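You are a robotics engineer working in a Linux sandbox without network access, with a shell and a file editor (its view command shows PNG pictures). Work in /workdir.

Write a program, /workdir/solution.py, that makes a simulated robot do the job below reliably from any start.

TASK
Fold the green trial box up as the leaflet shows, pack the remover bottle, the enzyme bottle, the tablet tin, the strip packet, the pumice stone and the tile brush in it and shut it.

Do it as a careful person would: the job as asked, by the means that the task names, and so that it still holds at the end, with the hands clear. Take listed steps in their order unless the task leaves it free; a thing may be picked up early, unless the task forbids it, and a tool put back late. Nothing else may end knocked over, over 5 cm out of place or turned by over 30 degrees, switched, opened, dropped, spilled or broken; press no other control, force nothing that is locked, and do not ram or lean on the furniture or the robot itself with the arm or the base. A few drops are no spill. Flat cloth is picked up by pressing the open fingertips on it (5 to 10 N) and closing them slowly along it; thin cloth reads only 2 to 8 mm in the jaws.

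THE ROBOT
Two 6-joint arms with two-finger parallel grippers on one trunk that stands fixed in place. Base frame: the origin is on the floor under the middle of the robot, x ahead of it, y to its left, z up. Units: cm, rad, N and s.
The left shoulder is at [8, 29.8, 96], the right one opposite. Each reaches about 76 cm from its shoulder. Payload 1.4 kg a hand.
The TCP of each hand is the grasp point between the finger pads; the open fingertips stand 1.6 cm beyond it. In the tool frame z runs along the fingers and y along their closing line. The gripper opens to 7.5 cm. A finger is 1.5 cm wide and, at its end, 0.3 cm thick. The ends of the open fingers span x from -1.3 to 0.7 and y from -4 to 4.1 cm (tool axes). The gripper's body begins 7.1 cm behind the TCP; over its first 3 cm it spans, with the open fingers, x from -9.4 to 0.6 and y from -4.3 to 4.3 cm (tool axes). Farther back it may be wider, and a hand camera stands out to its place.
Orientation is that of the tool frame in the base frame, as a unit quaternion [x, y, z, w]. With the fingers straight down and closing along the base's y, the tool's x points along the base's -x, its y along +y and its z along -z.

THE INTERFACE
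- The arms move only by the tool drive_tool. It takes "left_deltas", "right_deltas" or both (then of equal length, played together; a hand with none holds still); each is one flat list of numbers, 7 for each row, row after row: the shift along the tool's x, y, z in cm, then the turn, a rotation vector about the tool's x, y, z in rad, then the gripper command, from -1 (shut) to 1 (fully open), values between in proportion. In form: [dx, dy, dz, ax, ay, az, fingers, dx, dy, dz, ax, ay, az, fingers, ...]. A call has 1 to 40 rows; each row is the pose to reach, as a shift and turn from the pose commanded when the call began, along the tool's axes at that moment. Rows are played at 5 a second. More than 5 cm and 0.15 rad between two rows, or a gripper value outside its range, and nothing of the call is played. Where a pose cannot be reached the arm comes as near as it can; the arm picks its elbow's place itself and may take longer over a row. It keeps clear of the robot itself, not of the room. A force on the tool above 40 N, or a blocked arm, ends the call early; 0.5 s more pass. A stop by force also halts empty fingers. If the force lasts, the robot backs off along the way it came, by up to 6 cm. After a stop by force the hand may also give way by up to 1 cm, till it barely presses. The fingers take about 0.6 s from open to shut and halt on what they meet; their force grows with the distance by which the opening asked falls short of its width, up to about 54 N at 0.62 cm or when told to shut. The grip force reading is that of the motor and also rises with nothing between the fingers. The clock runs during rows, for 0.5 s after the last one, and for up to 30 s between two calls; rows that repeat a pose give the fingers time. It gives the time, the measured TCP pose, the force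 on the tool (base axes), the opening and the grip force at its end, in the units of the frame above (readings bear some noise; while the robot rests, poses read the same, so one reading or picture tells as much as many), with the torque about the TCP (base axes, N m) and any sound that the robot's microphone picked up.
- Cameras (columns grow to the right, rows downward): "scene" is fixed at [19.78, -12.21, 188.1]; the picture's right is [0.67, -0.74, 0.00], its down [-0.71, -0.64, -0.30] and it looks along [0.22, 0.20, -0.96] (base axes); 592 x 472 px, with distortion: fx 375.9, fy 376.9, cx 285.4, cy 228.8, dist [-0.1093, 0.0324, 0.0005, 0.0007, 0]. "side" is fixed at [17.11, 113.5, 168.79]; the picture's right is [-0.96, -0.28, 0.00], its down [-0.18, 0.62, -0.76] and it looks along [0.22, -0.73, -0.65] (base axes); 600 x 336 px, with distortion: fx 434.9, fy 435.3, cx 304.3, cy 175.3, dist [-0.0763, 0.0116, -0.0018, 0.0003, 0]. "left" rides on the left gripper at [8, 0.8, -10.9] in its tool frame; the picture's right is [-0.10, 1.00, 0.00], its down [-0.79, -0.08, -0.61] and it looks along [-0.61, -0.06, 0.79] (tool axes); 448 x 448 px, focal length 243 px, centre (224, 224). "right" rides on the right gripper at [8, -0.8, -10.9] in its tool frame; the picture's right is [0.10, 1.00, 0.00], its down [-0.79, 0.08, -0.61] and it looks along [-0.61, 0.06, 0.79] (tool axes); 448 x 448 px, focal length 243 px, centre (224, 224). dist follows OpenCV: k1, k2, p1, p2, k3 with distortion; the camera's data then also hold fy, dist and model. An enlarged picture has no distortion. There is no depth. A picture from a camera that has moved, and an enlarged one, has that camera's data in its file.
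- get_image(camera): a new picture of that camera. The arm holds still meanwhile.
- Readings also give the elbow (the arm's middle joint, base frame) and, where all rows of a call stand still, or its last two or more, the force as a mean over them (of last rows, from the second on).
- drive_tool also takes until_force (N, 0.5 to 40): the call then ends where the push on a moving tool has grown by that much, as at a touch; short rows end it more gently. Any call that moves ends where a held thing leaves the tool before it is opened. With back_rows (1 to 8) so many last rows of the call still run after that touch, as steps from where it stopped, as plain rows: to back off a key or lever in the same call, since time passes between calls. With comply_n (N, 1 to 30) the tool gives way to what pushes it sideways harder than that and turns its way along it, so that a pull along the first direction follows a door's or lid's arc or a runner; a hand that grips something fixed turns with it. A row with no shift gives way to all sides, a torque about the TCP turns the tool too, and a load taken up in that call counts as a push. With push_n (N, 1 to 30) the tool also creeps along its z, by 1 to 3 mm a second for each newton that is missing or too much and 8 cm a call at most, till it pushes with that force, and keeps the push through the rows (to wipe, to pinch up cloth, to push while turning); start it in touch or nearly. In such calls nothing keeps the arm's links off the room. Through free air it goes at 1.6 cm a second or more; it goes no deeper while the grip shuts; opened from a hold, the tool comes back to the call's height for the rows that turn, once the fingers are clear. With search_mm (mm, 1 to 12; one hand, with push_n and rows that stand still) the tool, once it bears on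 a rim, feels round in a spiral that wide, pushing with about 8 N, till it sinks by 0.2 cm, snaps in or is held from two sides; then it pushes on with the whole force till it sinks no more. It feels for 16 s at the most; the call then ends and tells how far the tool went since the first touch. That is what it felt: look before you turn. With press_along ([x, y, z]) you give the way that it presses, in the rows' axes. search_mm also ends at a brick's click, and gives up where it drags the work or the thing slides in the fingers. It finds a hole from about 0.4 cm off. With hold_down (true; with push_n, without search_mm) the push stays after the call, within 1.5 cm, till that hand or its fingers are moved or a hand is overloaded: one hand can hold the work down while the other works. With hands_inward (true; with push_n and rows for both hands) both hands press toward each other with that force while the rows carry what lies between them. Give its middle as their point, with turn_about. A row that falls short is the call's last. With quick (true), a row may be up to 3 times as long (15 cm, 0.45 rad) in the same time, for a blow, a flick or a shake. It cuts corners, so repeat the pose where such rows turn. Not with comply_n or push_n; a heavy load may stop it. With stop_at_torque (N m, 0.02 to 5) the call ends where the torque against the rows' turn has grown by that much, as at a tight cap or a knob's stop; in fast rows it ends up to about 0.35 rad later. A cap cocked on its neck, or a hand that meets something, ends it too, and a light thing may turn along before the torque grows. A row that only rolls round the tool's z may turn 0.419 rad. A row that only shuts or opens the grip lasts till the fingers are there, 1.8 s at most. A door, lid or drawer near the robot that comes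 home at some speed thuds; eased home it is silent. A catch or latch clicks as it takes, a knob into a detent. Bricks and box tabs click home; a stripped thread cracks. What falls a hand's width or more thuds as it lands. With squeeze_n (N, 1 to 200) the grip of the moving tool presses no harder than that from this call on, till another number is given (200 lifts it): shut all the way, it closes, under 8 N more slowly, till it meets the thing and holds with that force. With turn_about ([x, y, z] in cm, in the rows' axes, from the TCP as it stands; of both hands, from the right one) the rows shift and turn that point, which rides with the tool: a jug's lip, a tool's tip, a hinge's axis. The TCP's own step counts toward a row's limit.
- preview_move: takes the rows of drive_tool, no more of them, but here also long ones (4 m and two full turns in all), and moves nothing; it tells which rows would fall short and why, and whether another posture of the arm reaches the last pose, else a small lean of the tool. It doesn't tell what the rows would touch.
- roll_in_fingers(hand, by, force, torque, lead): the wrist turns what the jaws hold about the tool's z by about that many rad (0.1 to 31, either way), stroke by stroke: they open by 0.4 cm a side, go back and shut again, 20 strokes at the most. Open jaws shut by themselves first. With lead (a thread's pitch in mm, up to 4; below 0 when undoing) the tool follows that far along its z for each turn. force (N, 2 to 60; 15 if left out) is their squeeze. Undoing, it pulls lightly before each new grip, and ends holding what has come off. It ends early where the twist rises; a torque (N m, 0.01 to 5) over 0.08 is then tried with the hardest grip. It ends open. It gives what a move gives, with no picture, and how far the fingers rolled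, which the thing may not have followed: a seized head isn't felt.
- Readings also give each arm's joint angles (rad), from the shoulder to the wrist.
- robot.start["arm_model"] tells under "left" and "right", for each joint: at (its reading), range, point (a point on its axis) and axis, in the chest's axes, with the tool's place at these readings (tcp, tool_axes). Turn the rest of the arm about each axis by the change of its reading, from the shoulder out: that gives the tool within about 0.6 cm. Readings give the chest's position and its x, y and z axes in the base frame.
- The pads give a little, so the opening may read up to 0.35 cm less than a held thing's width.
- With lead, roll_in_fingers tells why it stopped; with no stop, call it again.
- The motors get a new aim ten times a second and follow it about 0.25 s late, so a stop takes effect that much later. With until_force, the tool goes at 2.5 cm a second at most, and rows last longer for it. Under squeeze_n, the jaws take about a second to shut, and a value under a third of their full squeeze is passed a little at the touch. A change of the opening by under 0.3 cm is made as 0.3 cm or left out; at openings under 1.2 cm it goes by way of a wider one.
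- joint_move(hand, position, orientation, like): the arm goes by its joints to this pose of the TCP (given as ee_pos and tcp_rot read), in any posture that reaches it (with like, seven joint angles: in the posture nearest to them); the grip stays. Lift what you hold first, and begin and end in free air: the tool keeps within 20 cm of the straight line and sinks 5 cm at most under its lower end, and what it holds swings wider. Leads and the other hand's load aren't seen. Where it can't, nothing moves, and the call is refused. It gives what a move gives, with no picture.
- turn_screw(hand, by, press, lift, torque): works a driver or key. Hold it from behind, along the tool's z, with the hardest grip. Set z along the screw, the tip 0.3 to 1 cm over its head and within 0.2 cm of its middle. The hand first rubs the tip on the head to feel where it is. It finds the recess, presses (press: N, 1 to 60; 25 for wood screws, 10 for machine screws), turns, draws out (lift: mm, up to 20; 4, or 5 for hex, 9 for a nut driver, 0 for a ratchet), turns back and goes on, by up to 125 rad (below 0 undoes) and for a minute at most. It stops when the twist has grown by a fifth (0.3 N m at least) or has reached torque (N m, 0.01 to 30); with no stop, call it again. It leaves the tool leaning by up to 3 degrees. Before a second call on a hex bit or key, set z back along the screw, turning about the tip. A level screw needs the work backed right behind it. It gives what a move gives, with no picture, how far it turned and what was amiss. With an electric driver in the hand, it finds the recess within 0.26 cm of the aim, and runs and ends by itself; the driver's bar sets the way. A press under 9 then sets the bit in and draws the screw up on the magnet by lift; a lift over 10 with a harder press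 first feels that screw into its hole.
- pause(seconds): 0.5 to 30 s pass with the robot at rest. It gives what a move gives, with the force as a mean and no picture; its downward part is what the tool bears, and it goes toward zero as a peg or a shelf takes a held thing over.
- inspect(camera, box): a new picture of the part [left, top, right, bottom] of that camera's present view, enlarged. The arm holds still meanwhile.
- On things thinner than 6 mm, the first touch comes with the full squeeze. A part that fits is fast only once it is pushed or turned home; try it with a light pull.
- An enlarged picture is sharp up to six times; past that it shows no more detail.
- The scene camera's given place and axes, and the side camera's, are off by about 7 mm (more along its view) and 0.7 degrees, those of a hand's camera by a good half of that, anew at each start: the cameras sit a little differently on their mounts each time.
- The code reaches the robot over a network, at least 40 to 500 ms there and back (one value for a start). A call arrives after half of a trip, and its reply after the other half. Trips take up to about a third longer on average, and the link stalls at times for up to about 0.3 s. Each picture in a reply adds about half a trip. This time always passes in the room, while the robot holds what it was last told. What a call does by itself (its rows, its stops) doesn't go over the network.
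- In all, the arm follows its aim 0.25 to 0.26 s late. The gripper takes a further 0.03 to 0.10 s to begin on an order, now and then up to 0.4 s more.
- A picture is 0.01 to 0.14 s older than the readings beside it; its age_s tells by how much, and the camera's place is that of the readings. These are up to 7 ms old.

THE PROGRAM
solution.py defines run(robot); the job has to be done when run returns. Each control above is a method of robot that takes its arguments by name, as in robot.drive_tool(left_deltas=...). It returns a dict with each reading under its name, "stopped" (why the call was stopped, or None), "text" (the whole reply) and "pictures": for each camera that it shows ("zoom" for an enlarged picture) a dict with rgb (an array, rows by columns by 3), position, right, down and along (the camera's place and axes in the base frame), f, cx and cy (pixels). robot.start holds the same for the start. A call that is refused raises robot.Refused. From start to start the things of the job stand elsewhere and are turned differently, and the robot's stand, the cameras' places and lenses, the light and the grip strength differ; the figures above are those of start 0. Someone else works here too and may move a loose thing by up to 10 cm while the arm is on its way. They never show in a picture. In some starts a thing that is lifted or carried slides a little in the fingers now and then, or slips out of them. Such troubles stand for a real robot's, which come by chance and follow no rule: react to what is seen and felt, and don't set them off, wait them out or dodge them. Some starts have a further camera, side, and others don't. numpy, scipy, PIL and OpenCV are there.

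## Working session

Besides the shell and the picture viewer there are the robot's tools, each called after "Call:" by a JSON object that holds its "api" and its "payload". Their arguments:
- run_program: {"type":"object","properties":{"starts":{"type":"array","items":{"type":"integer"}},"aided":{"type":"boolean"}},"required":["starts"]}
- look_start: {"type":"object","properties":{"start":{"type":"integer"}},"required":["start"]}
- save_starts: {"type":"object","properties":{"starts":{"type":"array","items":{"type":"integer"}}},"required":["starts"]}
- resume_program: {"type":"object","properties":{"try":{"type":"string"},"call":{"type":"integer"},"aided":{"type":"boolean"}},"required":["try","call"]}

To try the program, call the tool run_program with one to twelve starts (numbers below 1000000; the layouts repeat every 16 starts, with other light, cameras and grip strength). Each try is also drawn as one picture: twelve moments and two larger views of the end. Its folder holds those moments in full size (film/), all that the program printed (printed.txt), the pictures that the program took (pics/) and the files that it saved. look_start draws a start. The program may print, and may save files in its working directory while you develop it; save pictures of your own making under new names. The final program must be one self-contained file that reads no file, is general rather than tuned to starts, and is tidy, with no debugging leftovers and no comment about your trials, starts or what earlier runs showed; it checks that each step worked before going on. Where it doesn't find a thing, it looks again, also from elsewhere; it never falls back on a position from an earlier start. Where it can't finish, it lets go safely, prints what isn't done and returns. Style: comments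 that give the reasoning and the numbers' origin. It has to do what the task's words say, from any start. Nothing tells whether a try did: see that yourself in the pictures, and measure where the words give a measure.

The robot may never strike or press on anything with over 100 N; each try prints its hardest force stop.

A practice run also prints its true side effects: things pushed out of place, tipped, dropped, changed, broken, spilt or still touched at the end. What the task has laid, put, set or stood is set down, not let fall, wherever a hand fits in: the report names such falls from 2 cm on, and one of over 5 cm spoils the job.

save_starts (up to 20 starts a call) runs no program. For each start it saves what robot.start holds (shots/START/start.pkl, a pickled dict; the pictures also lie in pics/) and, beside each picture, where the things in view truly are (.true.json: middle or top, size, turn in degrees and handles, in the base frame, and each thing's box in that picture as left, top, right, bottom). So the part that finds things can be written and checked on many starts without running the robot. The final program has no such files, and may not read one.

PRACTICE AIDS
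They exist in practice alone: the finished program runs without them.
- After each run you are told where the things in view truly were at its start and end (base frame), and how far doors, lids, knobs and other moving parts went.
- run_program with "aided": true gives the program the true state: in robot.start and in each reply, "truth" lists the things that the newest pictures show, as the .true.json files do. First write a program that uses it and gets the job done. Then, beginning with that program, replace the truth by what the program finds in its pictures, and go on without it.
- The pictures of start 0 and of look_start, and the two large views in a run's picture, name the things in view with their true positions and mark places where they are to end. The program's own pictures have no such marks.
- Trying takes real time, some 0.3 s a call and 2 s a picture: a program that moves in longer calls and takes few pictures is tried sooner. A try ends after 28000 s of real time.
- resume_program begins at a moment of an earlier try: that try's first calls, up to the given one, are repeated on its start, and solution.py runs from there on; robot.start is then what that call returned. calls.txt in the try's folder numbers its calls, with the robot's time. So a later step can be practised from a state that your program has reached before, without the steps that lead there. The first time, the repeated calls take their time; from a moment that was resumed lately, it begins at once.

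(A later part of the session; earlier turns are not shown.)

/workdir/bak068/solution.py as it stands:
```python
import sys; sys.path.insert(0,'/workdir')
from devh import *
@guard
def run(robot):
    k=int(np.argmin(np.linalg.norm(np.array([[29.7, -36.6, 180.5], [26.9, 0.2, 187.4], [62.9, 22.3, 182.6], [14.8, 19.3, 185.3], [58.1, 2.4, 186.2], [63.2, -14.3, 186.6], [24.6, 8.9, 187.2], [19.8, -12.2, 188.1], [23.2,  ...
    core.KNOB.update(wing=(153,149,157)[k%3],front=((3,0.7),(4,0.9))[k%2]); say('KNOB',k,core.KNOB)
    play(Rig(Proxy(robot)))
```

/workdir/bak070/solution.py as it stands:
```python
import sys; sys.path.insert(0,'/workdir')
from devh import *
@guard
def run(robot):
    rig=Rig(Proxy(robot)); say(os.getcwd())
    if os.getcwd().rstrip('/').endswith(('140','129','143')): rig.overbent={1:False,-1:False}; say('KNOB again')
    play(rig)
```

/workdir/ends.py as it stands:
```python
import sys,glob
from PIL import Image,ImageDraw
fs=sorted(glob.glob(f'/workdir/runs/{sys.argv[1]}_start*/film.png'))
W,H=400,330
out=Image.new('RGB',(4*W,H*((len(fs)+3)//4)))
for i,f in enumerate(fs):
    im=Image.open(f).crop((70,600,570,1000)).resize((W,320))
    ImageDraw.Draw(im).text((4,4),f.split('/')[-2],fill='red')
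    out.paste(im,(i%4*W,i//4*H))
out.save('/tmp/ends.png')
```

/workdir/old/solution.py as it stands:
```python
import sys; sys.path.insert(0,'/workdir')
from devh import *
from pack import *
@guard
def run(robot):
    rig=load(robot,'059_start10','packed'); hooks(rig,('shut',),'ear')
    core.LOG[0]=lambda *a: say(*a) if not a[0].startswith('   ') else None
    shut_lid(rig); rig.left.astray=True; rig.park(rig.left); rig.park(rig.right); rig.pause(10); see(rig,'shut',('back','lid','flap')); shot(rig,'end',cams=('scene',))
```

```bash
cd /workdir; grep -n "card_cast\|\.wood\b\|View(" final.py; cp final.py solution.py; cp final.py final_075.py; python -c "import solution; print('ok')"; grep -n -i "start [0-9]\|trial\|earlier run\|debug\|TODO" solution.py
```

```text
250:        (self.p, self.R), self.wood = pose_of(pic), wood
743:        self.fixed = {c: View(p) for c, p in robot.start["pictures"].items() if c not in HANDS}
746:        self.obstacles, self.items, self.wood = {}, {}, {}
971:        view = View(next(iter(reply["pictures"].values())), self.wood.get(camera, WOOD))
1233:def card_cast(views):
1240:    return views[0].wood + card - CARD_TINT
1252:            rig.wood[view.camera] = card_cast([view])
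1317:        rig.wood[hand.name] = card_cast(shots)
ok
```

```bash
cd /workdir; sed -n 1243,1268p final.py; sed -n 965,985p final.py
```

```text
def find_blank(rig):
    """Find the flat blank, and correct the fixed cameras' places so that they agree on it."""
    box = Box(42, 0, 0)
    if locate(box, [rig.look(camera) for camera in rig.fixed], 24, range(-180, 180, 3)) < 0.5:
        raise Trouble("the blank isn't to be seen")
    views, poses = [rig.zoom(camera, box.cloud(), 15) for camera in rig.fixed], panel_poses({})
    for view in views:
        view.card[view.mask(faces(*box.seen_from(view), poses)) == 0] = np.nan
        if np.sum(view.card > 0.9) > 2000:
            rig.wood[view.camera] = card_cast([view])
    views = [rig.zoom(camera, box.cloud(), 15) for camera in rig.fixed]

    def cameras(x):
        return [(view.p + error[:3], view.R @ rotmat(error[3:])) for view, error in zip(views, x[3:].reshape(-1, 6))]

    def state(x):
        return [(R.T @ turn(UP, x[2]), R.T @ (np.r_[x[:2], TABLE] - p), poses) for p, R in cameras(x)]
    fit = align(views, state, np.r_[box.p[:2], box.yaw, np.zeros(6 * len(views))],
                np.r_[3, 3, 0.1, np.tile(MOUNT_PRIOR, len(views))], (4, 4, 2.5, 1.5, 0.8, 0.5))
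    if fit.share < 0.6:
        raise Trouble("the blank's outline can't be made out")
    for view, (p, R) in zip(views, cameras(fit.x)):
        rig.fixed[view.camera].p, rig.fixed[view.camera].R = p, R
    rig.box = Box(*fit.x[:3])


    def look(self, camera, box=None):
        """A new view, in which the robot itself is blanked out."""
        if box is None:
            reply = self.call("get_image", camera=camera)
        else:
            reply = self.call("inspect", camera=camera, box=[int(b) for b in box])
        view = View(next(iter(reply["pictures"].values())), self.wood.get(camera, WOOD))
        view.camera = camera
        if camera in HANDS:
            view.q = self.hands[camera].links_now()
            view.p, view.R = self.hands[camera].camera(view.q)
        else:
            view.p, view.R = self.fixed[camera].p, self.fixed[camera].R
        view.hide([np.array(list(product(*zip(*PLATE)))),
                   *(solid for hand in self.hands.values() for solid in hand.solids(hand.name != camera))])
        return view

    def zoom(self, camera, points, margin=10):
        """An enlarged view of these points from a fixed camera."""
        whole = self.fixed[camera]
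        px = whole.project(points)
```

Call:
{"api": "run_program", "payload": {"starts": [177,178,179,180,181,182,183,184,185,186,187,188]}}

```text
start 177: the program ran to its end; ended at 1118 s after 427 calls; force stops 1, the hardest at 40 N; side effects: none; picture: runs/075_start177/film.png
truly, at the start (base frame, cm): green trial box middle [38.1, 4.5, 74.1], turned 36.0 degrees; remover bottle middle [39.4, -44.7, 75.1], turned -175.0 degrees; green trial box inside top [38.0, 4.6, 74.3], turned 36.0 degrees; enzyme bottle middle [45.1, -32.1, 75.1], turned 176.0 degrees; tablet tin middle [58.4, -19.7, 75.1], turned 15.0 degrees; strip packet middle [56.0, 28.5, 75.0], turned 0.0 degrees; pumice stone middle [53.2, 46.1, 75.1], turned -109.0 degrees; tile brush middle [59.6, 17.5, 75.1], turned 80.0 degrees; green trial box lid flap middle [18.0, 31.9, 74.1], turned to 0.0 degrees (shut 90.0, open 0.0); green trial box right lid wing middle [33.8, 30.4, 74.1], turned to 0.0 degrees (shut 90.0, open 0.0); green trial box lid middle [24.5, 23.2, 74.1], turned to -0.0 degrees (shut 90.0, open 0.0); green trial box right back ear middle [41.5, 21.6, 74.1], turned to 0.0 degrees (shut 90.0, open 0.0); green trial box left lid wing middle [14.7, 16.5, 74.1], turned to 0.0 degrees (shut 90.0, open 0.0); green trial box back wall middle [31.1, 14.1, 74.1], turned to -0.0 degrees (shut 90.0, open 0.0); green trial box left front ear middle [34.7, -12.5, 74.1], turned to -0.0 degrees (shut 90.0, open 0.0)
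truly, at the end (base frame, cm): green trial box middle [40.8, -1.3, 74.1], turned 11.0 degrees; remover bottle middle [35.4, -4.8, 75.4], turned -80.0 degrees; green trial box inside top [40.8, -1.1, 74.3], turned 11.0 degrees; enzyme bottle middle [40.7, -3.6, 75.4], turned -80.0 degrees; tablet tin middle [46.8, -4.7, 75.4], turned 17.0 degrees; strip packet middle [35.7, 3.4, 75.3], turned 14.0 degrees; pumice stone middle [46.4, 1.1, 75.4], turned -171.0 degrees; tile brush middle [44.6, 5.3, 75.4], turned 10.0 degrees
truly, parts that move: green trial box lid flap turns from 90 (shut) to 0 (open) degrees: 0 at the start, -19.2 to 123.7 on the way, 86.6 at the end; green trial box right lid wing turns from 90 (shut) to 0 (open) degrees: 0 at the start, -0.4 to 152.2 on the way, 90.4 at the end; green trial box lid turns from 90 (shut) to 0 (open) degrees: -0 at the start, -2.8 to 93.2 on the way, 93.2 at the end; green trial box right back ear turns from 90 (shut) to 0 (open) degrees: 0 at the start, -29.5 to 152.8 on the way, 89.5 at the end; green trial box left lid wing turns from 90 (shut) to 0 (open) degrees: 0 at the start, -0.8 to 151.2 on the way, 89.8 at the end; green trial box back wall turns from 90 (shut) to 0 (open) degrees: -0 at the start, -0.2 to 90.5 on the way, 87.7 at the end; green trial box left front ear turns from 90 (shut) to 0 (open) degrees: -0 at the start, -33.8 to 151 on the way, 89.6 at the end; green trial box right side turns from 90 (shut) to 0 (open) degrees: 0 at the start, 0 to 147.3 on the way, 89 at the end
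Trouble while trying to fold the front: stopped in row 22 (left hand): the force on the tool passed its limit at 40 N (the readings are from after the stop); the commanded pose is now the measured one
The box is folded, packed and shut.

start 178: the program ran to its end; ended at 1102 s after 422 calls; force stops 0; side effects: none; picture: runs/075_start178/film.png
truly, at the start (base frame, cm): green trial box middle [29.5, -1.6, 74.1], turned 12.0 degrees; remover bottle middle [30.8, -33.1, 75.1], turned -115.0 degrees; green trial box inside top [29.5, -1.4, 74.3], turned 12.0 degrees; enzyme bottle middle [61.3, -38.8, 75.1], turned -172.0 degrees; tablet tin middle [49.5, -27.7, 75.1], turned 4.0 degrees; strip packet middle [38.6, 54.0, 75.0], turned -76.0 degrees; pumice stone middle [42.6, 30.1, 75.1], turned -69.0 degrees; tile brush middle [30.2, 41.7, 75.1], turned -74.0 degrees; green trial box front wall middle [32.0, -13.2, 74.1], turned to -0.0 degrees (shut 90.0, open 0.0); green trial box wall top middle [32.6, -16.1, 74.1], turned to -0.0 degrees (shut 90.0, open 0.0); green trial box inner wall middle [33.2, -19.0, 74.1], turned to -0.0 degrees (shut 90.0, open 0.0); green trial box right front ear middle [44.5, -10.4, 74.1], turned to -0.0 degrees (shut 90.0, open 0.0); green trial box left front ear middle [19.5, -15.8, 74.1], turned to -0.0 degrees (shut 90.0, open 0.0); green trial box right side middle [42.1, 1.1, 74.1], turned to 0.0 degrees (shut 90.0, open 0.0); green trial box left side middle [17.0, -4.3, 74.1], turned to 0.0 degrees (shut 90.0, open 0.0); green trial box lid flap middle [22.5, 31.6, 74.1], turned to 0.0 degrees (shut 90.0, open 0.0)
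truly, at the end (base frame, cm): green trial box middle [40.7, -1.1, 74.1], turned 11.0 degrees; green trial box inside top [40.6, -0.9, 74.3], turned 11.0 degrees; enzyme bottle middle [40.5, -3.1, 75.4], turned -77.0 degrees; tablet tin middle [46.9, -4.3, 75.4], turned 5.0 degrees; strip packet middle [35.7, 3.4, 75.3], turned 12.0 degrees; pumice stone middle [46.0, 1.1, 75.4], turned 11.0 degrees; tile brush middle [44.8, 5.3, 75.4], turned 10.0 degrees
truly, parts that move: green trial box front wall turns from 90 (shut) to 0 (open) degrees: -0 at the start, -0.1 to 90.6 on the way, 89.5 at the end; green trial box wall top turns from 90 (shut) to 0 (open) degrees: -0 at the start, -0 to 87 on the way, 83.8 at the end; green trial box inner wall turns from 90 (shut) to 0 (open) degrees: -0 at the start, -1.6 to 104.3 on the way, 95.4 at the end; green trial box right front ear turns from 90 (shut) to 0 (open) degrees: -0 at the start, -52.8 to 155.5 on the way, 89.6 at the end; green trial box left front ear turns from 90 (shut) to 0 (open) degrees: -0 at the start, -69 to 152.8 on the way, 89.6 at the end; green trial box right side turns from 90 (shut) to 0 (open) degrees: 0 at the start, 0 to 153.4 on the way, 88.8 at the end; green trial box left side turns from 90 (shut) to 0 (open) degrees: 0 at the start, 0 to 158 on the way, 89.5 at the end; green trial box lid flap turns from 90 (shut) to 0 (open) degrees: 0 at the start, -21.7 to 123.8 on the way, 86.8 at the end
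The box is folded, packed and shut.

start 179: the program ran to its end; ended at 1052 s after 404 calls; force stops 0; side effects: none; picture: runs/075_start179/film.png
truly, at the start (base frame, cm): green trial box middle [34.7, -4.8, 74.1], turned 27.0 degrees; remover bottle middle [23.4, -30.7, 75.1], turned -3.0 degrees; green trial box inside top [34.6, -4.7, 74.3], turned 27.0 degrees; enzyme bottle middle [37.2, -38.8, 75.1], turned -171.0 degrees; tablet tin middle [58.1, -25.8, 75.1], turned -64.0 degrees; strip packet middle [37.9, 54.8, 75.0], turned -22.0 degrees; pumice stone middle [28.4, 40.9, 75.1], turned -159.0 degrees; tile brush middle [47.1, 38.2, 75.1], turned 56.0 degrees; green trial box left side middle [23.3, -10.7, 74.1], turned to 0.0 degrees (shut 90.0, open 0.0); green trial box left front ear middle [28.7, -21.1, 74.1], turned to -0.0 degrees (shut 90.0, open 0.0); green trial box front wall middle [40.1, -15.3, 74.1], turned to -0.0 degrees (shut 90.0, open 0.0); green trial box wall top middle [41.5, -18.0, 74.1], turned to -0.0 degrees (shut 90.0, open 0.0); green trial box inner wall middle [42.9, -20.6, 74.1], turned to -0.0 degrees (shut 90.0, open 0.0); green trial box left back ear middle [17.9, -0.3, 74.1], turned to 0.0 degrees (shut 90.0, open 0.0); green trial box back wall middle [29.3, 5.7, 74.1], turned to -0.0 degrees (shut 90.0, open 0.0); green trial box right side middle [46.1, 1.1, 74.1], turned to 0.0 degrees (shut 90.0, open 0.0)
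truly, at the end (base frame, cm): green trial box middle [40.7, -0.5, 74.1], turned 10.0 degrees; remover bottle middle [35.0, -3.6, 75.4], turned -79.0 degrees; green trial box inside top [40.6, -0.3, 74.3], turned 10.0 degrees; enzyme bottle middle [40.3, -3.2, 75.4], turned 101.0 degrees; tablet tin middle [46.7, -3.8, 75.4], turned 17.0 degrees; strip packet middle [35.5, 4.0, 75.3], turned 11.0 degrees; pumice stone middle [45.9, 1.6, 75.4], turned -170.0 degrees; tile brush middle [44.4, 5.7, 75.4], turned 9.0 degrees
truly, parts that move: green trial box left side turns from 90 (shut) to 0 (open) degrees: 0 at the start, 0 to 159.6 on the way, 89.5 at the end; green trial box left front ear turns from 90 (shut) to 0 (open) degrees: -0 at the start, -74 to 153.3 on the way, 89.6 at the end; green trial box front wall turns from 90 (shut) to 0 (open) degrees: -0 at the start, -0.1 to 90.5 on the way, 89.5 at the end; green trial box wall top turns from 90 (shut) to 0 (open) degrees: -0 at the start, -0 to 87.4 on the way, 84.2 at the end; green trial box inner wall turns from 90 (shut) to 0 (open) degrees: -0 at the start, -1.3 to 107.6 on the way, 95 at the end; green trial box left back ear turns from 90 (shut) to 0 (open) degrees: 0 at the start, -74 to 151.4 on the way, 89.6 at the end; green trial box back wall turns from 90 (shut) to 0 (open) degrees: -0 at the start, -0.2 to 90.5 on the way, 89.9 at the end; green trial box right side turns from 90 (shut) to 0 (open) degrees: 0 at the start, 0 to 159.3 on the way, 90.3 at the end
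The box is folded, packed and shut.

start 180: the program ran to its end; ended at 1460 s after 490 calls; force stops 2, the hardest at 40 N; side effects: none; picture: runs/075_start180/film.png
truly, at the start (base frame, cm): green trial box middle [29.5, 9.7, 74.1], turned -3.0 degrees; remover bottle middle [25.9, -16.3, 75.1], turned -43.0 degrees; green trial box inside top [29.6, 9.8, 74.3], turned -3.0 degrees; enzyme bottle middle [35.2, -28.6, 75.1], turned -17.0 degrees; tablet tin middle [46.0, -23.8, 75.1], turned 109.0 degrees; strip packet middle [23.5, 53.5, 75.0], turned 143.0 degrees; pumice stone middle [53.2, 49.1, 75.1], turned 81.0 degrees; tile brush middle [48.2, 39.6, 75.1], turned -46.0 degrees; green trial box lid middle [30.6, 32.8, 74.1], turned to 0.0 degrees (shut 90.0, open 0.0); green trial box back wall middle [30.1, 21.5, 74.1], turned to -0.0 degrees (shut 90.0, open 0.0); green trial box left lid wing middle [18.8, 33.7, 74.1], turned to 0.0 degrees (shut 90.0, open 0.0); green trial box left back ear middle [17.3, 22.0, 74.1], turned to 0.0 degrees (shut 90.0, open 0.0); green trial box right lid wing middle [42.4, 32.6, 74.1], turned to 0.0 degrees (shut 90.0, open 0.0); green trial box lid flap middle [31.1, 43.6, 74.1], turned to 0.0 degrees (shut 90.0, open 0.0); green trial box right back ear middle [42.9, 20.8, 74.1], turned to 0.0 degrees (shut 90.0, open 0.0); green trial box left side middle [16.7, 10.2, 74.1], turned to 0.0 degrees (shut 90.0, open 0.0)
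truly, at the end (base frame, cm): green trial box middle [40.8, -1.8, 74.1], turned 11.0 degrees; remover bottle middle [35.4, -5.3, 75.4], turned 101.0 degrees; green trial box inside top [40.7, -1.6, 74.3], turned 11.0 degrees; enzyme bottle middle [40.8, -4.3, 75.4], turned 101.0 degrees; tablet tin middle [46.8, -5.1, 75.4], turned 109.0 degrees; strip packet middle [35.4, 3.1, 75.3], turned -170.0 degrees; pumice stone middle [45.6, 0.3, 75.4], turned 10.0 degrees; tile brush middle [44.6, 4.6, 75.4], turned 10.0 degrees
truly, parts that move: green trial box lid turns from 90 (shut) to 0 (open) degrees: 0 at the start, -2.7 to 93.5 on the way, 93.5 at the end; green trial box back wall turns from 90 (shut) to 0 (open) degrees: -0 at the start, -0.5 to 90.5 on the way, 87.7 at the end; green trial box left lid wing turns from 90 (shut) to 0 (open) degrees: 0 at the start, -0.3 to 149.8 on the way, 88.8 at the end; green trial box left back ear turns from 90 (shut) to 0 (open) degrees: 0 at the start, -69.8 to 148.9 on the way, 89.5 at the end; green trial box right lid wing turns from 90 (shut) to 0 (open) degrees: 0 at the start, -1.4 to 149.8 on the way, 89 at the end; green trial box lid flap turns from 90 (shut) to 0 (open) degrees: 0 at the start, -21.4 to 124.2 on the way, 86.3 at the end; green trial box right back ear turns from 90 (shut) to 0 (open) degrees: 0 at the start, -45.9 to 153 on the way, 89.5 at the end; green trial box left side turns from 90 (shut) to 0 (open) degrees: 0 at the start, 0 to 158.3 on the way, 89.5 at the end
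Trouble while trying to fold the far side: stopped in row 16 (left hand): the force on the tool passed its limit at 40 N (the readings are from after the stop); the commanded pose is now the measured one
Trouble while trying to fold the far side: a pose was out of reach
Trouble while trying to fold the near side: stopped in row 8 (left hand): the force on the tool passed its limit at 40 N (the readings are from after the stop); the commanded pose is now the measured one
Trouble while trying to pack the tile brush: stopped in row 5 (left hand): the held thing left the tool; the commanded pose is now the measured one
The box is folded, packed and shut.

start 181: the program ran to its end; ended at 1181 s after 434 calls; force stops 0; side effects: none; picture: runs/075_start181/film.png
truly, at the start (base frame, cm): green trial box middle [45.1, 10.1, 74.1], turned -12.0 degrees; remover bottle middle [34.0, -32.5, 75.1], turned -116.0 degrees; green trial box inside top [45.1, 10.3, 74.3], turned -12.0 degrees; enzyme bottle middle [62.7, -22.3, 75.1], turned 155.0 degrees; tablet tin middle [49.0, -18.5, 75.1], turned -179.0 degrees; strip packet middle [68.6, 45.8, 75.0], turned -176.0 degrees; pumice stone middle [38.6, 51.9, 75.1], turned 125.0 degrees; tile brush middle [53.8, 59.0, 75.1], turned 64.0 degrees; green trial box left lid wing middle [38.3, 35.5, 74.1], turned to 0.0 degrees (shut 90.0, open 0.0); green trial box lid flap middle [52.0, 43.4, 74.1], turned to 0.0 degrees (shut 90.0, open 0.0); green trial box inner wall middle [41.4, -7.2, 74.1], turned to -0.0 degrees (shut 90.0, open 0.0); green trial box lid middle [49.8, 32.8, 74.1], turned to 0.0 degrees (shut 90.0, open 0.0); green trial box left back ear middle [34.9, 24.3, 74.1], turned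 to 0.0 degrees (shut 90.0, open 0.0); green trial box wall top middle [42.0, -4.4, 74.1], turned to -0.0 degrees (shut 90.0, open 0.0)
truly, at the end (base frame, cm): green trial box middle [40.1, -1.6, 74.1], turned 9.0 degrees; remover bottle middle [34.5, -5.1, 75.4], turned -80.0 degrees; green trial box inside top [40.0, -1.4, 74.3], turned 9.0 degrees; tablet tin middle [46.3, -5.0, 75.4], turned -177.0 degrees; strip packet middle [35.2, 3.1, 75.3], turned -171.0 degrees; pumice stone middle [45.3, 1.1, 75.4], turned -171.0 degrees; tile brush middle [44.3, 5.1, 75.4], turned 10.0 degrees
truly, parts that move: green trial box left lid wing turns from 90 (shut) to 0 (open) degrees: 0 at the start, 0 to 149 on the way, 88.5 at the end; green trial box lid flap turns from 90 (shut) to 0 (open) degrees: 0 at the start, -19.7 to 121.8 on the way, 86.6 at the end; green trial box inner wall turns from 90 (shut) to 0 (open) degrees: -0 at the start, -1.6 to 107.5 on the way, 95.4 at the end; green trial box lid turns from 90 (shut) to 0 (open) degrees: 0 at the start, -2 to 93.1 on the way, 93.1 at the end; green trial box left back ear turns from 90 (shut) to 0 (open) degrees: 0 at the start, -70.7 to 151.6 on the way, 89.5 at the end; green trial box wall top turns from 90 (shut) to 0 (open) degrees: -0 at the start, -0 to 87 on the way, 83.8 at the end; green trial box left side turns from 90 (shut) to 0 (open) degrees: 0 at the start, 0 to 158.6 on the way, 89.7 at the end; green trial box back wall turns from 90 (shut) to 0 (open) degrees: -0 at the start, -0.2 to 90.5 on the way, 87.6 at the end
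The box is folded, packed and shut.

start 182: the program ran to its end; ended at 1383 s after 471 calls; force stops 0; side effects: none; picture: runs/075_start182/film.png
truly, at the start (base frame, cm): green trial box middle [29.6, -2.5, 74.1], turned 15.0 degrees; remover bottle middle [23.9, -31.9, 75.1], turned -79.0 degrees; green trial box inside top [29.6, -2.3, 74.3], turned 15.0 degrees; enzyme bottle middle [42.5, -34.0, 75.1], turned -1.0 degrees; tablet tin middle [47.7, -23.8, 75.1], turned 89.0 degrees; strip packet middle [27.1, 53.5, 75.0], turned 70.0 degrees; pumice stone middle [36.7, 36.2, 75.1], turned 140.0 degrees; tile brush middle [58.3, 35.4, 75.1], turned 143.0 degrees; green trial box front wall middle [32.7, -13.9, 74.1], turned to -0.0 degrees (shut 90.0, open 0.0); green trial box wall top middle [33.5, -16.8, 74.1], turned to -0.0 degrees (shut 90.0, open 0.0); green trial box inner wall middle [34.3, -19.6, 74.1], turned to -0.0 degrees (shut 90.0, open 0.0); green trial box right front ear middle [45.1, -10.5, 74.1], turned to -0.0 degrees (shut 90.0, open 0.0); green trial box left front ear middle [20.4, -17.2, 74.1], turned to -0.0 degrees (shut 90.0, open 0.0); green trial box right side middle [42.0, 0.8, 74.1], turned to 0.0 degrees (shut 90.0, open 0.0); green trial box left side middle [17.3, -5.9, 74.1], turned to 0.0 degrees (shut 90.0, open 0.0); green trial box back wall middle [26.6, 8.9, 74.1], turned to -0.0 degrees (shut 90.0, open 0.0)
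truly, at the end (base frame, cm): green trial box middle [37.3, -1.2, 74.1], turned 10.0 degrees; remover bottle middle [31.8, -4.5, 75.4], turned 99.0 degrees; green trial box inside top [37.3, -1.0, 74.3], turned 10.0 degrees; enzyme bottle middle [37.1, -3.7, 75.4], turned 99.0 degrees; tablet tin middle [43.6, -4.0, 75.4], turned 90.0 degrees; strip packet middle [32.1, 3.5, 75.3], turned 10.0 degrees; pumice stone middle [42.3, 1.1, 75.4], turned -170.0 degrees; tile brush middle [41.3, 5.4, 75.4], turned -170.0 degrees
truly, parts that move: green trial box front wall turns from 90 (shut) to 0 (open) degrees: -0 at the start, -0.1 to 90.5 on the way, 89.5 at the end; green trial box wall top turns from 90 (shut) to 0 (open) degrees: -0 at the start, -0 to 88.4 on the way, 85.7 at the end; green trial box inner wall turns from 90 (shut) to 0 (open) degrees: -0 at the start, -1.6 to 102.9 on the way, 93.5 at the end; green trial box right front ear turns from 90 (shut) to 0 (open) degrees: -0 at the start, -27.9 to 149.1 on the way, 89.6 at the end; green trial box left front ear turns from 90 (shut) to 0 (open) degrees: -0 at the start, -62.9 to 156.5 on the way, 89.6 at the end; green trial box right side turns from 90 (shut) to 0 (open) degrees: 0 at the start, 0 to 146.9 on the way, 89 at the end; green trial box left side turns from 90 (shut) to 0 (open) degrees: 0 at the start, 0 to 157.7 on the way, 89.7 at the end; green trial box back wall turns from 90 (shut) to 0 (open) degrees: -0 at the start, -0.6 to 90.5 on the way, 87.6 at the end
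The box is folded, packed and shut.

start 183: the program ran to its end; ended at 1248 s after 447 calls; force stops 0; side effects: none; picture: runs/075_start183/film.png
truly, at the start (base frame, cm): green trial box middle [31.2, 6.2, 74.1], turned 20.0 degrees; remover bottle middle [28.4, -26.0, 75.1], turned 64.0 degrees; green trial box inside top [31.1, 6.4, 74.3], turned 20.0 degrees; enzyme bottle middle [50.8, -18.2, 75.1], turned 24.0 degrees; tablet tin middle [39.8, -27.6, 75.1], turned 167.0 degrees; strip packet middle [41.5, 48.7, 75.0], turned 140.0 degrees; pumice stone middle [29.8, 58.3, 75.1], turned 81.0 degrees; tile brush middle [43.2, 38.1, 75.1], turned 105.0 degrees; green trial box left front ear middle [23.0, -9.2, 74.1], turned to -0.0 degrees (shut 90.0, open 0.0); green trial box front wall middle [35.1, -5.0, 74.1], turned to -0.0 degrees (shut 90.0, open 0.0); green trial box wall top middle [36.1, -7.8, 74.1], turned to -0.0 degrees (shut 90.0, open 0.0); green trial box left side middle [19.1, 1.9, 74.1], turned to 0.0 degrees (shut 90.0, open 0.0); green trial box inner wall middle [37.1, -10.5, 74.1], turned to -0.0 degrees (shut 90.0, open 0.0); green trial box lid flap middle [19.8, 38.2, 74.1], turned to 0.0 degrees (shut 90.0, open 0.0); green trial box right front ear middle [47.1, -0.6, 74.1], turned to -0.0 degrees (shut 90.0, open 0.0); green trial box left back ear middle [15.2, 13.0, 74.1], turned to 0.0 degrees (shut 90.0, open 0.0)
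truly, at the end (base frame, cm): green trial box middle [40.3, -1.6, 74.1], turned 10.0 degrees; remover bottle middle [35.0, -5.3, 75.4], turned 99.0 degrees; green trial box inside top [40.3, -1.4, 74.3], turned 10.0 degrees; enzyme bottle middle [39.9, -4.0, 75.4], turned 99.0 degrees; tablet tin middle [46.2, -4.9, 75.4], turned 165.0 degrees; strip packet middle [35.5, 3.0, 75.3], turned -168.0 degrees; pumice stone middle [45.6, 0.4, 75.4], turned 8.0 degrees; tile brush middle [44.1, 4.6, 75.4], turned -172.0 degrees
truly, parts that move: green trial box left front ear turns from 90 (shut) to 0 (open) degrees: -0 at the start, -27.9 to 150.6 on the way, 89.6 at the end; green trial box front wall turns from 90 (shut) to 0 (open) degrees: -0 at the start, -0.1 to 90.5 on the way, 89.5 at the end; green trial box wall top turns from 90 (shut) to 0 (open) degrees: -0 at the start, -0 to 82.4 on the way, 81 at the end; green trial box left side turns from 90 (shut) to 0 (open) degrees: 0 at the start, 0 to 146.7 on the way, 89.6 at the end; green trial box inner wall turns from 90 (shut) to 0 (open) degrees: -0 at the start, -1.6 to 106.2 on the way, 98.2 at the end; green trial box lid flap turns from 90 (shut) to 0 (open) degrees: 0 at the start, -18.4 to 123.3 on the way, 86.2 at the end; green trial box right front ear turns from 90 (shut) to 0 (open) degrees: -0 at the start, -70.7 to 156.8 on the way, 89.6 at the end; green trial box left back ear turns from 90 (shut) to 0 (open) degrees: 0 at the start, -27.9 to 145.5 on the way, 89.5 at the end
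The box is folded, packed and shut.

start 184: the program ran to its end; ended at 1096 s after 424 calls; force stops 0; side effects: none; picture: runs/075_start184/film.png
truly, at the start (base frame, cm): green trial box middle [43.6, 6.9, 74.1], turned 26.0 degrees; remover bottle middle [33.0, -28.1, 75.1], turned 24.0 degrees; green trial box inside top [43.6, 7.1, 74.3], turned 26.0 degrees; enzyme bottle middle [46.8, -31.3, 75.1], turned -119.0 degrees; tablet tin middle [67.8, -33.0, 75.1], turned -31.0 degrees; strip packet middle [67.3, 24.8, 75.0], turned -2.0 degrees; pumice stone middle [51.6, 42.9, 75.1], turned 46.0 degrees; tile brush middle [43.4, 53.3, 75.1], turned -77.0 degrees; green trial box left back ear middle [27.0, 11.9, 74.1], turned to 0.0 degrees (shut 90.0, open 0.0); green trial box left lid wing middle [22.8, 22.9, 74.1], turned to 0.0 degrees (shut 90.0, open 0.0); green trial box back wall middle [38.5, 17.5, 74.1], turned to -0.0 degrees (shut 90.0, open 0.0); green trial box lid middle [33.5, 27.7, 74.1], turned to -0.0 degrees (shut 90.0, open 0.0); green trial box left front ear middle [37.3, -9.3, 74.1], turned to -0.0 degrees (shut 90.0, open 0.0); green trial box left side middle [32.1, 1.3, 74.1], turned to 0.0 degrees (shut 90.0, open 0.0); green trial box lid flap middle [28.8, 37.5, 74.1], turned to 0.0 degrees (shut 90.0, open 0.0); green trial box right lid wing middle [44.0, 33.2, 74.1], turned to 0.0 degrees (shut 90.0, open 0.0)
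truly, at the end (base frame, cm): green trial box middle [40.6, -1.8, 74.1], turned 10.0 degrees; remover bottle middle [35.3, -5.3, 75.4], turned 100.0 degrees; green trial box inside top [40.5, -1.6, 74.3], turned 10.0 degrees; enzyme bottle middle [40.6, -4.1, 75.4], turned -80.0 degrees; tablet tin middle [46.8, -5.0, 75.4], turned 144.0 degrees; strip packet middle [35.6, 3.0, 75.3], turned 11.0 degrees; pumice stone middle [45.7, 0.7, 75.4], turned 11.0 degrees; tile brush middle [44.4, 4.9, 75.4], turned 10.0 degrees
truly, parts that move: green trial box left back ear turns from 90 (shut) to 0 (open) degrees: 0 at the start, -38.1 to 147.3 on the way, 89.6 at the end; green trial box left lid wing turns from 90 (shut) to 0 (open) degrees: 0 at the start, -0.2 to 149.6 on the way, 88.8 at the end; green trial box back wall turns from 90 (shut) to 0 (open) degrees: -0 at the start, -0.2 to 90.5 on the way, 89.8 at the end; green trial box lid turns from 90 (shut) to 0 (open) degrees: -0 at the start, -2.3 to 92.4 on the way, 92.4 at the end; green trial box left front ear turns from 90 (shut) to 0 (open) degrees: -0 at the start, -64.6 to 154.7 on the way, 89.6 at the end; green trial box left side turns from 90 (shut) to 0 (open) degrees: 0 at the start, 0 to 158 on the way, 89.5 at the end; green trial box lid flap turns from 90 (shut) to 0 (open) degrees: 0 at the start, -19.4 to 122.6 on the way, 87.8 at the end; green trial box right lid wing turns from 90 (shut) to 0 (open) degrees: 0 at the start, -0.1 to 150 on the way, 89.1 at the end
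Trouble while trying to pack the tablet tin: stopped in row 9 (right hand): the held thing left the tool; the commanded pose is now the measured one
The box is folded, packed and shut.

start 185: the program ran to its end; ended at 1308 s after 470 calls; force stops 0; side effects: none; picture: runs/075_start185/film.png
truly, at the start (base frame, cm): green trial box middle [40.4, -6.6, 74.1], turned 9.0 degrees; remover bottle middle [33.5, -30.2, 75.1], turned -33.0 degrees; green trial box inside top [40.4, -6.5, 74.3], turned 9.0 degrees; enzyme bottle middle [44.4, -40.0, 75.1], turned 113.0 degrees; tablet tin middle [59.1, -42.0, 75.1], turned -84.0 degrees; strip packet middle [55.1, 31.3, 75.0], turned 145.0 degrees; pumice stone middle [73.4, 25.4, 75.1], turned 34.0 degrees; tile brush middle [62.3, 0.5, 75.1], turned 66.0 degrees; green trial box lid middle [36.6, 16.2, 74.1], turned to 0.0 degrees (shut 90.0, open 0.0); green trial box left lid wing middle [25.0, 14.6, 74.1], turned to 0.0 degrees (shut 90.0, open 0.0); green trial box back wall middle [38.5, 5.0, 74.1], turned to -0.0 degrees (shut 90.0, open 0.0); green trial box left back ear middle [25.9, 2.8, 74.1], turned to 0.0 degrees (shut 90.0, open 0.0); green trial box lid flap middle [34.9, 26.9, 74.1], turned to 0.0 degrees (shut 90.0, open 0.0); green trial box right lid wing middle [48.2, 18.4, 74.1], turned to 0.0 degrees (shut 90.0, open 0.0); green trial box right back ear middle [51.1, 7.0, 74.1], turned to 0.0 degrees (shut 90.0, open 0.0); green trial box left side middle [27.8, -8.7, 74.1], turned to 0.0 degrees (shut 90.0, open 0.0)
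truly, at the end (base frame, cm): green trial box middle [40.3, -0.8, 74.1], turned 11.0 degrees; remover bottle middle [35.0, -4.2, 75.4], turned 101.0 degrees; green trial box inside top [40.3, -0.7, 74.3], turned 11.0 degrees; enzyme bottle middle [40.6, -3.4, 75.4], turned 101.0 degrees; tablet tin middle [46.5, -4.1, 75.4], turned -63.0 degrees; strip packet middle [35.2, 3.7, 75.3], turned -168.0 degrees; pumice stone middle [45.9, 1.4, 75.4], turned 11.0 degrees; tile brush middle [44.3, 5.7, 75.4], turned 10.0 degrees
truly, parts that move: green trial box lid turns from 90 (shut) to 0 (open) degrees: 0 at the start, -3.1 to 91.9 on the way, 91.9 at the end; green trial box left lid wing turns from 90 (shut) to 0 (open) degrees: 0 at the start, 0 to 150.6 on the way, 89.5 at the end; green trial box back wall turns from 90 (shut) to 0 (open) degrees: -0 at the start, -0.3 to 90.5 on the way, 90.3 at the end; green trial box left back ear turns from 90 (shut) to 0 (open) degrees: 0 at the start, -42.6 to 146.8 on the way, 89.8 at the end; green trial box lid flap turns from 90 (shut) to 0 (open) degrees: 0 at the start, -24.6 to 123.6 on the way, 88.4 at the end; green trial box right lid wing turns from 90 (shut) to 0 (open) degrees: 0 at the start, -0.7 to 149 on the way, 88.4 at the end; green trial box right back ear turns from 90 (shut) to 0 (open) degrees: 0 at the start, -37 to 153.9 on the way, 89.8 at the end; green trial box left side turns from 90 (shut) to 0 (open) degrees: 0 at the start, 0 to 150.3 on the way, 89.5 at the end
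Trouble while trying to fold the far side: stopped in row 7 (left hand): the arm was blocked (hand on something outside); the commanded pose is now the measured one
The box is folded, packed and shut.

start 186: the program ran to its end; ended at 1228 s after 475 calls; force stops 0; side effects: none; picture: runs/075_start186/film.png
truly, at the start (base frame, cm): green trial box middle [35.3, -3.2, 74.1], turned -3.0 degrees; remover bottle middle [20.6, -25.1, 75.1], turned 98.0 degrees; green trial box inside top [35.3, -3.0, 74.3], turned -3.0 degrees; enzyme bottle middle [29.5, -32.4, 75.1], turned 48.0 degrees; tablet tin middle [58.4, -28.1, 75.1], turned 80.0 degrees; strip packet middle [35.9, 50.6, 75.0], turned 174.0 degrees; pumice stone middle [30.2, 43.3, 75.1], turned 57.0 degrees; tile brush middle [49.2, 33.8, 75.1], turned 117.0 degrees; green trial box left lid wing middle [24.9, 21.0, 74.1], turned to 0.0 degrees (shut 90.0, open 0.0); green trial box lid middle [36.6, 19.9, 74.1], turned to 0.0 degrees (shut 90.0, open 0.0); green trial box left back ear middle [23.2, 9.3, 74.1], turned to 0.0 degrees (shut 90.0, open 0.0); green trial box back wall middle [36.0, 8.6, 74.1], turned to -0.0 degrees (shut 90.0, open 0.0); green trial box lid flap middle [37.3, 30.8, 74.1], turned to 0.0 degrees (shut 90.0, open 0.0); green trial box right lid wing middle [48.4, 19.6, 74.1], turned to 0.0 degrees (shut 90.0, open 0.0); green trial box left side middle [22.5, -2.4, 74.1], turned to 0.0 degrees (shut 90.0, open 0.0); green trial box right back ear middle [48.7, 7.8, 74.1], turned to 0.0 degrees (shut 90.0, open 0.0)
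truly, at the end (base frame, cm): green trial box middle [37.7, -1.4, 74.1], turned 10.0 degrees; remover bottle middle [32.2, -4.8, 75.4], turned 100.0 degrees; green trial box inside top [37.6, -1.2, 74.3], turned 10.0 degrees; enzyme bottle middle [37.5, -3.7, 75.4], turned 100.0 degrees; tablet tin middle [43.6, -4.7, 75.4], turned -180.0 degrees; strip packet middle [32.4, 3.3, 75.3], turned -170.0 degrees; pumice stone middle [42.8, 0.7, 75.4], turned 9.0 degrees; tile brush middle [41.6, 5.2, 75.4], turned -171.0 degrees
truly, parts that move: green trial box left lid wing turns from 90 (shut) to 0 (open) degrees: 0 at the start, 0 to 149.2 on the way, 88.6 at the end; green trial box lid turns from 90 (shut) to 0 (open) degrees: 0 at the start, -3.3 to 92.3 on the way, 92.3 at the end; green trial box left back ear turns from 90 (shut) to 0 (open) degrees: 0 at the start, -19.8 to 151.8 on the way, 89.6 at the end; green trial box back wall turns from 90 (shut) to 0 (open) degrees: -0 at the start, -6 to 90.5 on the way, 89.9 at the end; green trial box lid flap turns from 90 (shut) to 0 (open) degrees: 0 at the start, -19.2 to 124.4 on the way, 87.9 at the end; green trial box right lid wing turns from 90 (shut) to 0 (open) degrees: 0 at the start, -0.7 to 152 on the way, 90.3 at the end; green trial box left side turns from 90 (shut) to 0 (open) degrees: 0 at the start, 0 to 146.9 on the way, 89.5 at the end; green trial box right back ear turns from 90 (shut) to 0 (open) degrees: 0 at the start, -65.4 to 149.4 on the way, 89.8 at the end
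Trouble while trying to put the remover bottle aside: a pose was out of reach
The box is folded, packed and shut.

start 187: the program ran to its end; ended at 1105 s after 416 calls; force stops 0; side effects: none; picture: runs/075_start187/film.png
truly, at the start (base frame, cm): green trial box middle [52.8, 3.5, 74.1], turned 22.0 degrees; remover bottle middle [36.5, -21.3, 75.1], turned 127.0 degrees; green trial box inside top [52.7, 3.6, 74.3], turned 22.0 degrees; enzyme bottle middle [50.0, -33.0, 75.1], turned 62.0 degrees; tablet tin middle [64.7, -21.1, 75.1], turned 88.0 degrees; strip packet middle [54.2, 55.2, 75.0], turned -159.0 degrees; pumice stone middle [42.2, 53.1, 75.1], turned 152.0 degrees; tile brush middle [64.5, 31.3, 75.1], turned -6.0 degrees; green trial box left lid wing middle [33.0, 20.8, 74.1], turned to 0.0 degrees (shut 90.0, open 0.0); green trial box lid middle [44.0, 24.9, 74.1], turned to 0.0 degrees (shut 90.0, open 0.0); green trial box lid flap middle [40.0, 34.9, 74.1], turned to 0.0 degrees (shut 90.0, open 0.0); green trial box left back ear middle [36.5, 9.5, 74.1], turned to 0.0 degrees (shut 90.0, open 0.0); green trial box back wall middle [48.3, 14.4, 74.1], turned to -0.0 degrees (shut 90.0, open 0.0); green trial box right lid wing middle [54.8, 29.7, 74.1], turned to 0.0 degrees (shut 90.0, open 0.0); green trial box left side middle [40.9, -1.4, 74.1], turned to 0.0 degrees (shut 90.0, open 0.0); green trial box right back ear middle [60.2, 19.2, 74.1], turned to 0.0 degrees (shut 90.0, open 0.0)
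truly, at the end (base frame, cm): green trial box middle [40.4, -1.7, 74.1], turned 11.0 degrees; remover bottle middle [35.4, -5.1, 75.4], turned -80.0 degrees; green trial box inside top [40.4, -1.6, 74.3], turned 11.0 degrees; enzyme bottle middle [40.5, -4.1, 75.4], turned 99.0 degrees; tablet tin middle [46.8, -5.4, 75.4], turned 30.0 degrees; strip packet middle [35.7, 2.9, 75.3], turned -169.0 degrees; pumice stone middle [46.0, 0.8, 75.4], turned -168.0 degrees; tile brush middle [44.7, 4.9, 75.4], turned 10.0 degrees; green trial box left front ear middle [35.0, -11.8, 76.8], turned to 89.6 degrees (shut 90.0, open 0.0)
truly, parts that move: green trial box left lid wing turns from 90 (shut) to 0 (open) degrees: 0 at the start, 0 to 151.9 on the way, 90.1 at the end; green trial box lid turns from 90 (shut) to 0 (open) degrees: 0 at the start, -2 to 93.6 on the way, 93.6 at the end; green trial box lid flap turns from 90 (shut) to 0 (open) degrees: 0 at the start, -19.6 to 124.3 on the way, 86.2 at the end; green trial box left back ear turns from 90 (shut) to 0 (open) degrees: 0 at the start, -73.8 to 149.5 on the way, 89.5 at the end; green trial box back wall turns from 90 (shut) to 0 (open) degrees: -0 at the start, -0.7 to 90.5 on the way, 87.7 at the end; green trial box right lid wing turns from 90 (shut) to 0 (open) degrees: 0 at the start, -0.6 to 151.2 on the way, 89.6 at the end; green trial box left side turns from 90 (shut) to 0 (open) degrees: 0 at the start, 0 to 159.5 on the way, 89.6 at the end; green trial box right back ear turns from 90 (shut) to 0 (open) degrees: 0 at the start, -76.4 to 152.1 on the way, 89.5 at the end
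The box is folded, packed and shut.

start 188: the program ran to its end; ended at 1268 s after 432 calls; force stops 0; side effects: none; picture: runs/075_start188/film.png
truly, at the start (base frame, cm): green trial box middle [46.5, -9.5, 74.1], turned 30.0 degrees; remover bottle middle [33.7, -52.8, 75.1], turned -69.0 degrees; green trial box inside top [46.4, -9.3, 74.3], turned 30.0 degrees; enzyme bottle middle [30.1, -38.8, 75.1], turned 93.0 degrees; tablet tin middle [57.2, -50.5, 75.1], turned 96.0 degrees; strip packet middle [36.9, 33.1, 75.0], turned 55.0 degrees; pumice stone middle [57.4, 18.0, 75.1], turned 139.0 degrees; tile brush middle [60.2, 36.3, 75.1], turned -65.0 degrees; green trial box left lid wing middle [24.5, 4.8, 74.1], turned to 0.0 degrees (shut 90.0, open 0.0); green trial box lid middle [34.8, 10.5, 74.1], turned to 0.0 degrees (shut 90.0, open 0.0); green trial box left back ear middle [29.5, -5.8, 74.1], turned to 0.0 degrees (shut 90.0, open 0.0); green trial box back wall middle [40.5, 0.7, 74.1], turned to -0.0 degrees (shut 90.0, open 0.0); green trial box lid flap middle [29.3, 19.8, 74.1], turned to 0.0 degrees (shut 90.0, open 0.0); green trial box right lid wing middle [44.8, 16.7, 74.1], turned to 0.0 degrees (shut 90.0, open 0.0); green trial box left side middle [35.5, -16.0, 74.1], turned to 0.0 degrees (shut 90.0, open 0.0); green trial box right back ear middle [51.6, 7.1, 74.1], turned to 0.0 degrees (shut 90.0, open 0.0)
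truly, at the end (base frame, cm): green trial box middle [40.2, -2.1, 74.1], turned 10.0 degrees; remover bottle middle [34.7, -5.6, 75.4], turned 100.0 degrees; green trial box inside top [40.2, -2.0, 74.3], turned 10.0 degrees; enzyme bottle middle [40.0, -4.8, 75.4], turned 100.0 degrees; tablet tin middle [46.1, -5.6, 75.4], turned 116.0 degrees; strip packet middle [36.0, 2.1, 75.3], turned 13.0 degrees; pumice stone middle [45.4, -0.1, 75.4], turned -171.0 degrees; tile brush middle [44.5, 4.1, 75.4], turned 11.0 degrees
truly, parts that move: green trial box left lid wing turns from 90 (shut) to 0 (open) degrees: 0 at the start, 0 to 147.4 on the way, 88.1 at the end; green trial box lid turns from 90 (shut) to 0 (open) degrees: 0 at the start, -3.7 to 92.4 on the way, 92.4 at the end; green trial box left back ear turns from 90 (shut) to 0 (open) degrees: 0 at the start, -72.2 to 151.8 on the way, 89.6 at the end; green trial box back wall turns from 90 (shut) to 0 (open) degrees: -0 at the start, -0.2 to 90.5 on the way, 89.2 at the end; green trial box lid flap turns from 90 (shut) to 0 (open) degrees: 0 at the start, -24.7 to 124.4 on the way, 87.7 at the end; green trial box right lid wing turns from 90 (shut) to 0 (open) degrees: 0 at the start, -1 to 148.4 on the way, 88.2 at the end; green trial box left side turns from 90 (shut) to 0 (open) degrees: 0 at the start, 0 to 159 on the way, 89.8 at the end; green trial box right back ear turns from 90 (shut) to 0 (open) degrees: 0 at the start, -21.8 to 155.2 on the way, 89.6 at the end
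Trouble while trying to fold the far side: stopped in row 7 (left hand): the arm was blocked (hand on something outside); the commanded pose is now the measured one
The box is folded, packed and shut.
```

```bash
cd /workdir; python ends.py 075; cmp solution.py final_075.py && echo same; ls runs/075_start178 runs/075_start178/film; ls runs/075_start178/pics | tail -30; ls runs/075_start181/pics | tail -30
```

```text
same
runs/075_start178:
calls.txt
film
film.png
pics
printed.txt
solution.py

runs/075_start178/film:
00_0s.png
01_14s.png
02_56s.png
03_86s.png
04_164s.png
05_220s.png
06_350s.png
07_441s.png
08_624s.png
09_783s.png
10_1031s.png
11_1102s.png
427_zoom.json
427_zoom.png
428_left.json
428_left.png
430_left.json
430_left.png
435_zoom.json
435_zoom.png
436_left.json
436_left.png
437_zoom.json
437_zoom.png
441_left.json
441_left.png
442_zoom.json
442_zoom.png
443_left.json
443_left.png
444_zoom.json
444_zoom.png
447_right.json
447_right.png
450_zoom.json
450_zoom.png
451_right.json
451_right.png
467_zoom.json
467_zoom.png
469_left.json
469_left.png
438_zoom.json
438_zoom.png
439_left.json
439_left.png
440_zoom.json
440_zoom.png
442_left.json
442_left.png
447_zoom.json
447_zoom.png
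448_left.json
448_left.png
449_zoom.json
449_zoom.png
453_left.json
453_left.png
454_zoom.json
454_zoom.png
455_left.json
455_left.png
459_right.json
459_right.png
462_zoom.json
462_zoom.png
463_right.json
463_right.png
480_zoom.json
480_zoom.png
482_left.json
482_left.png
```

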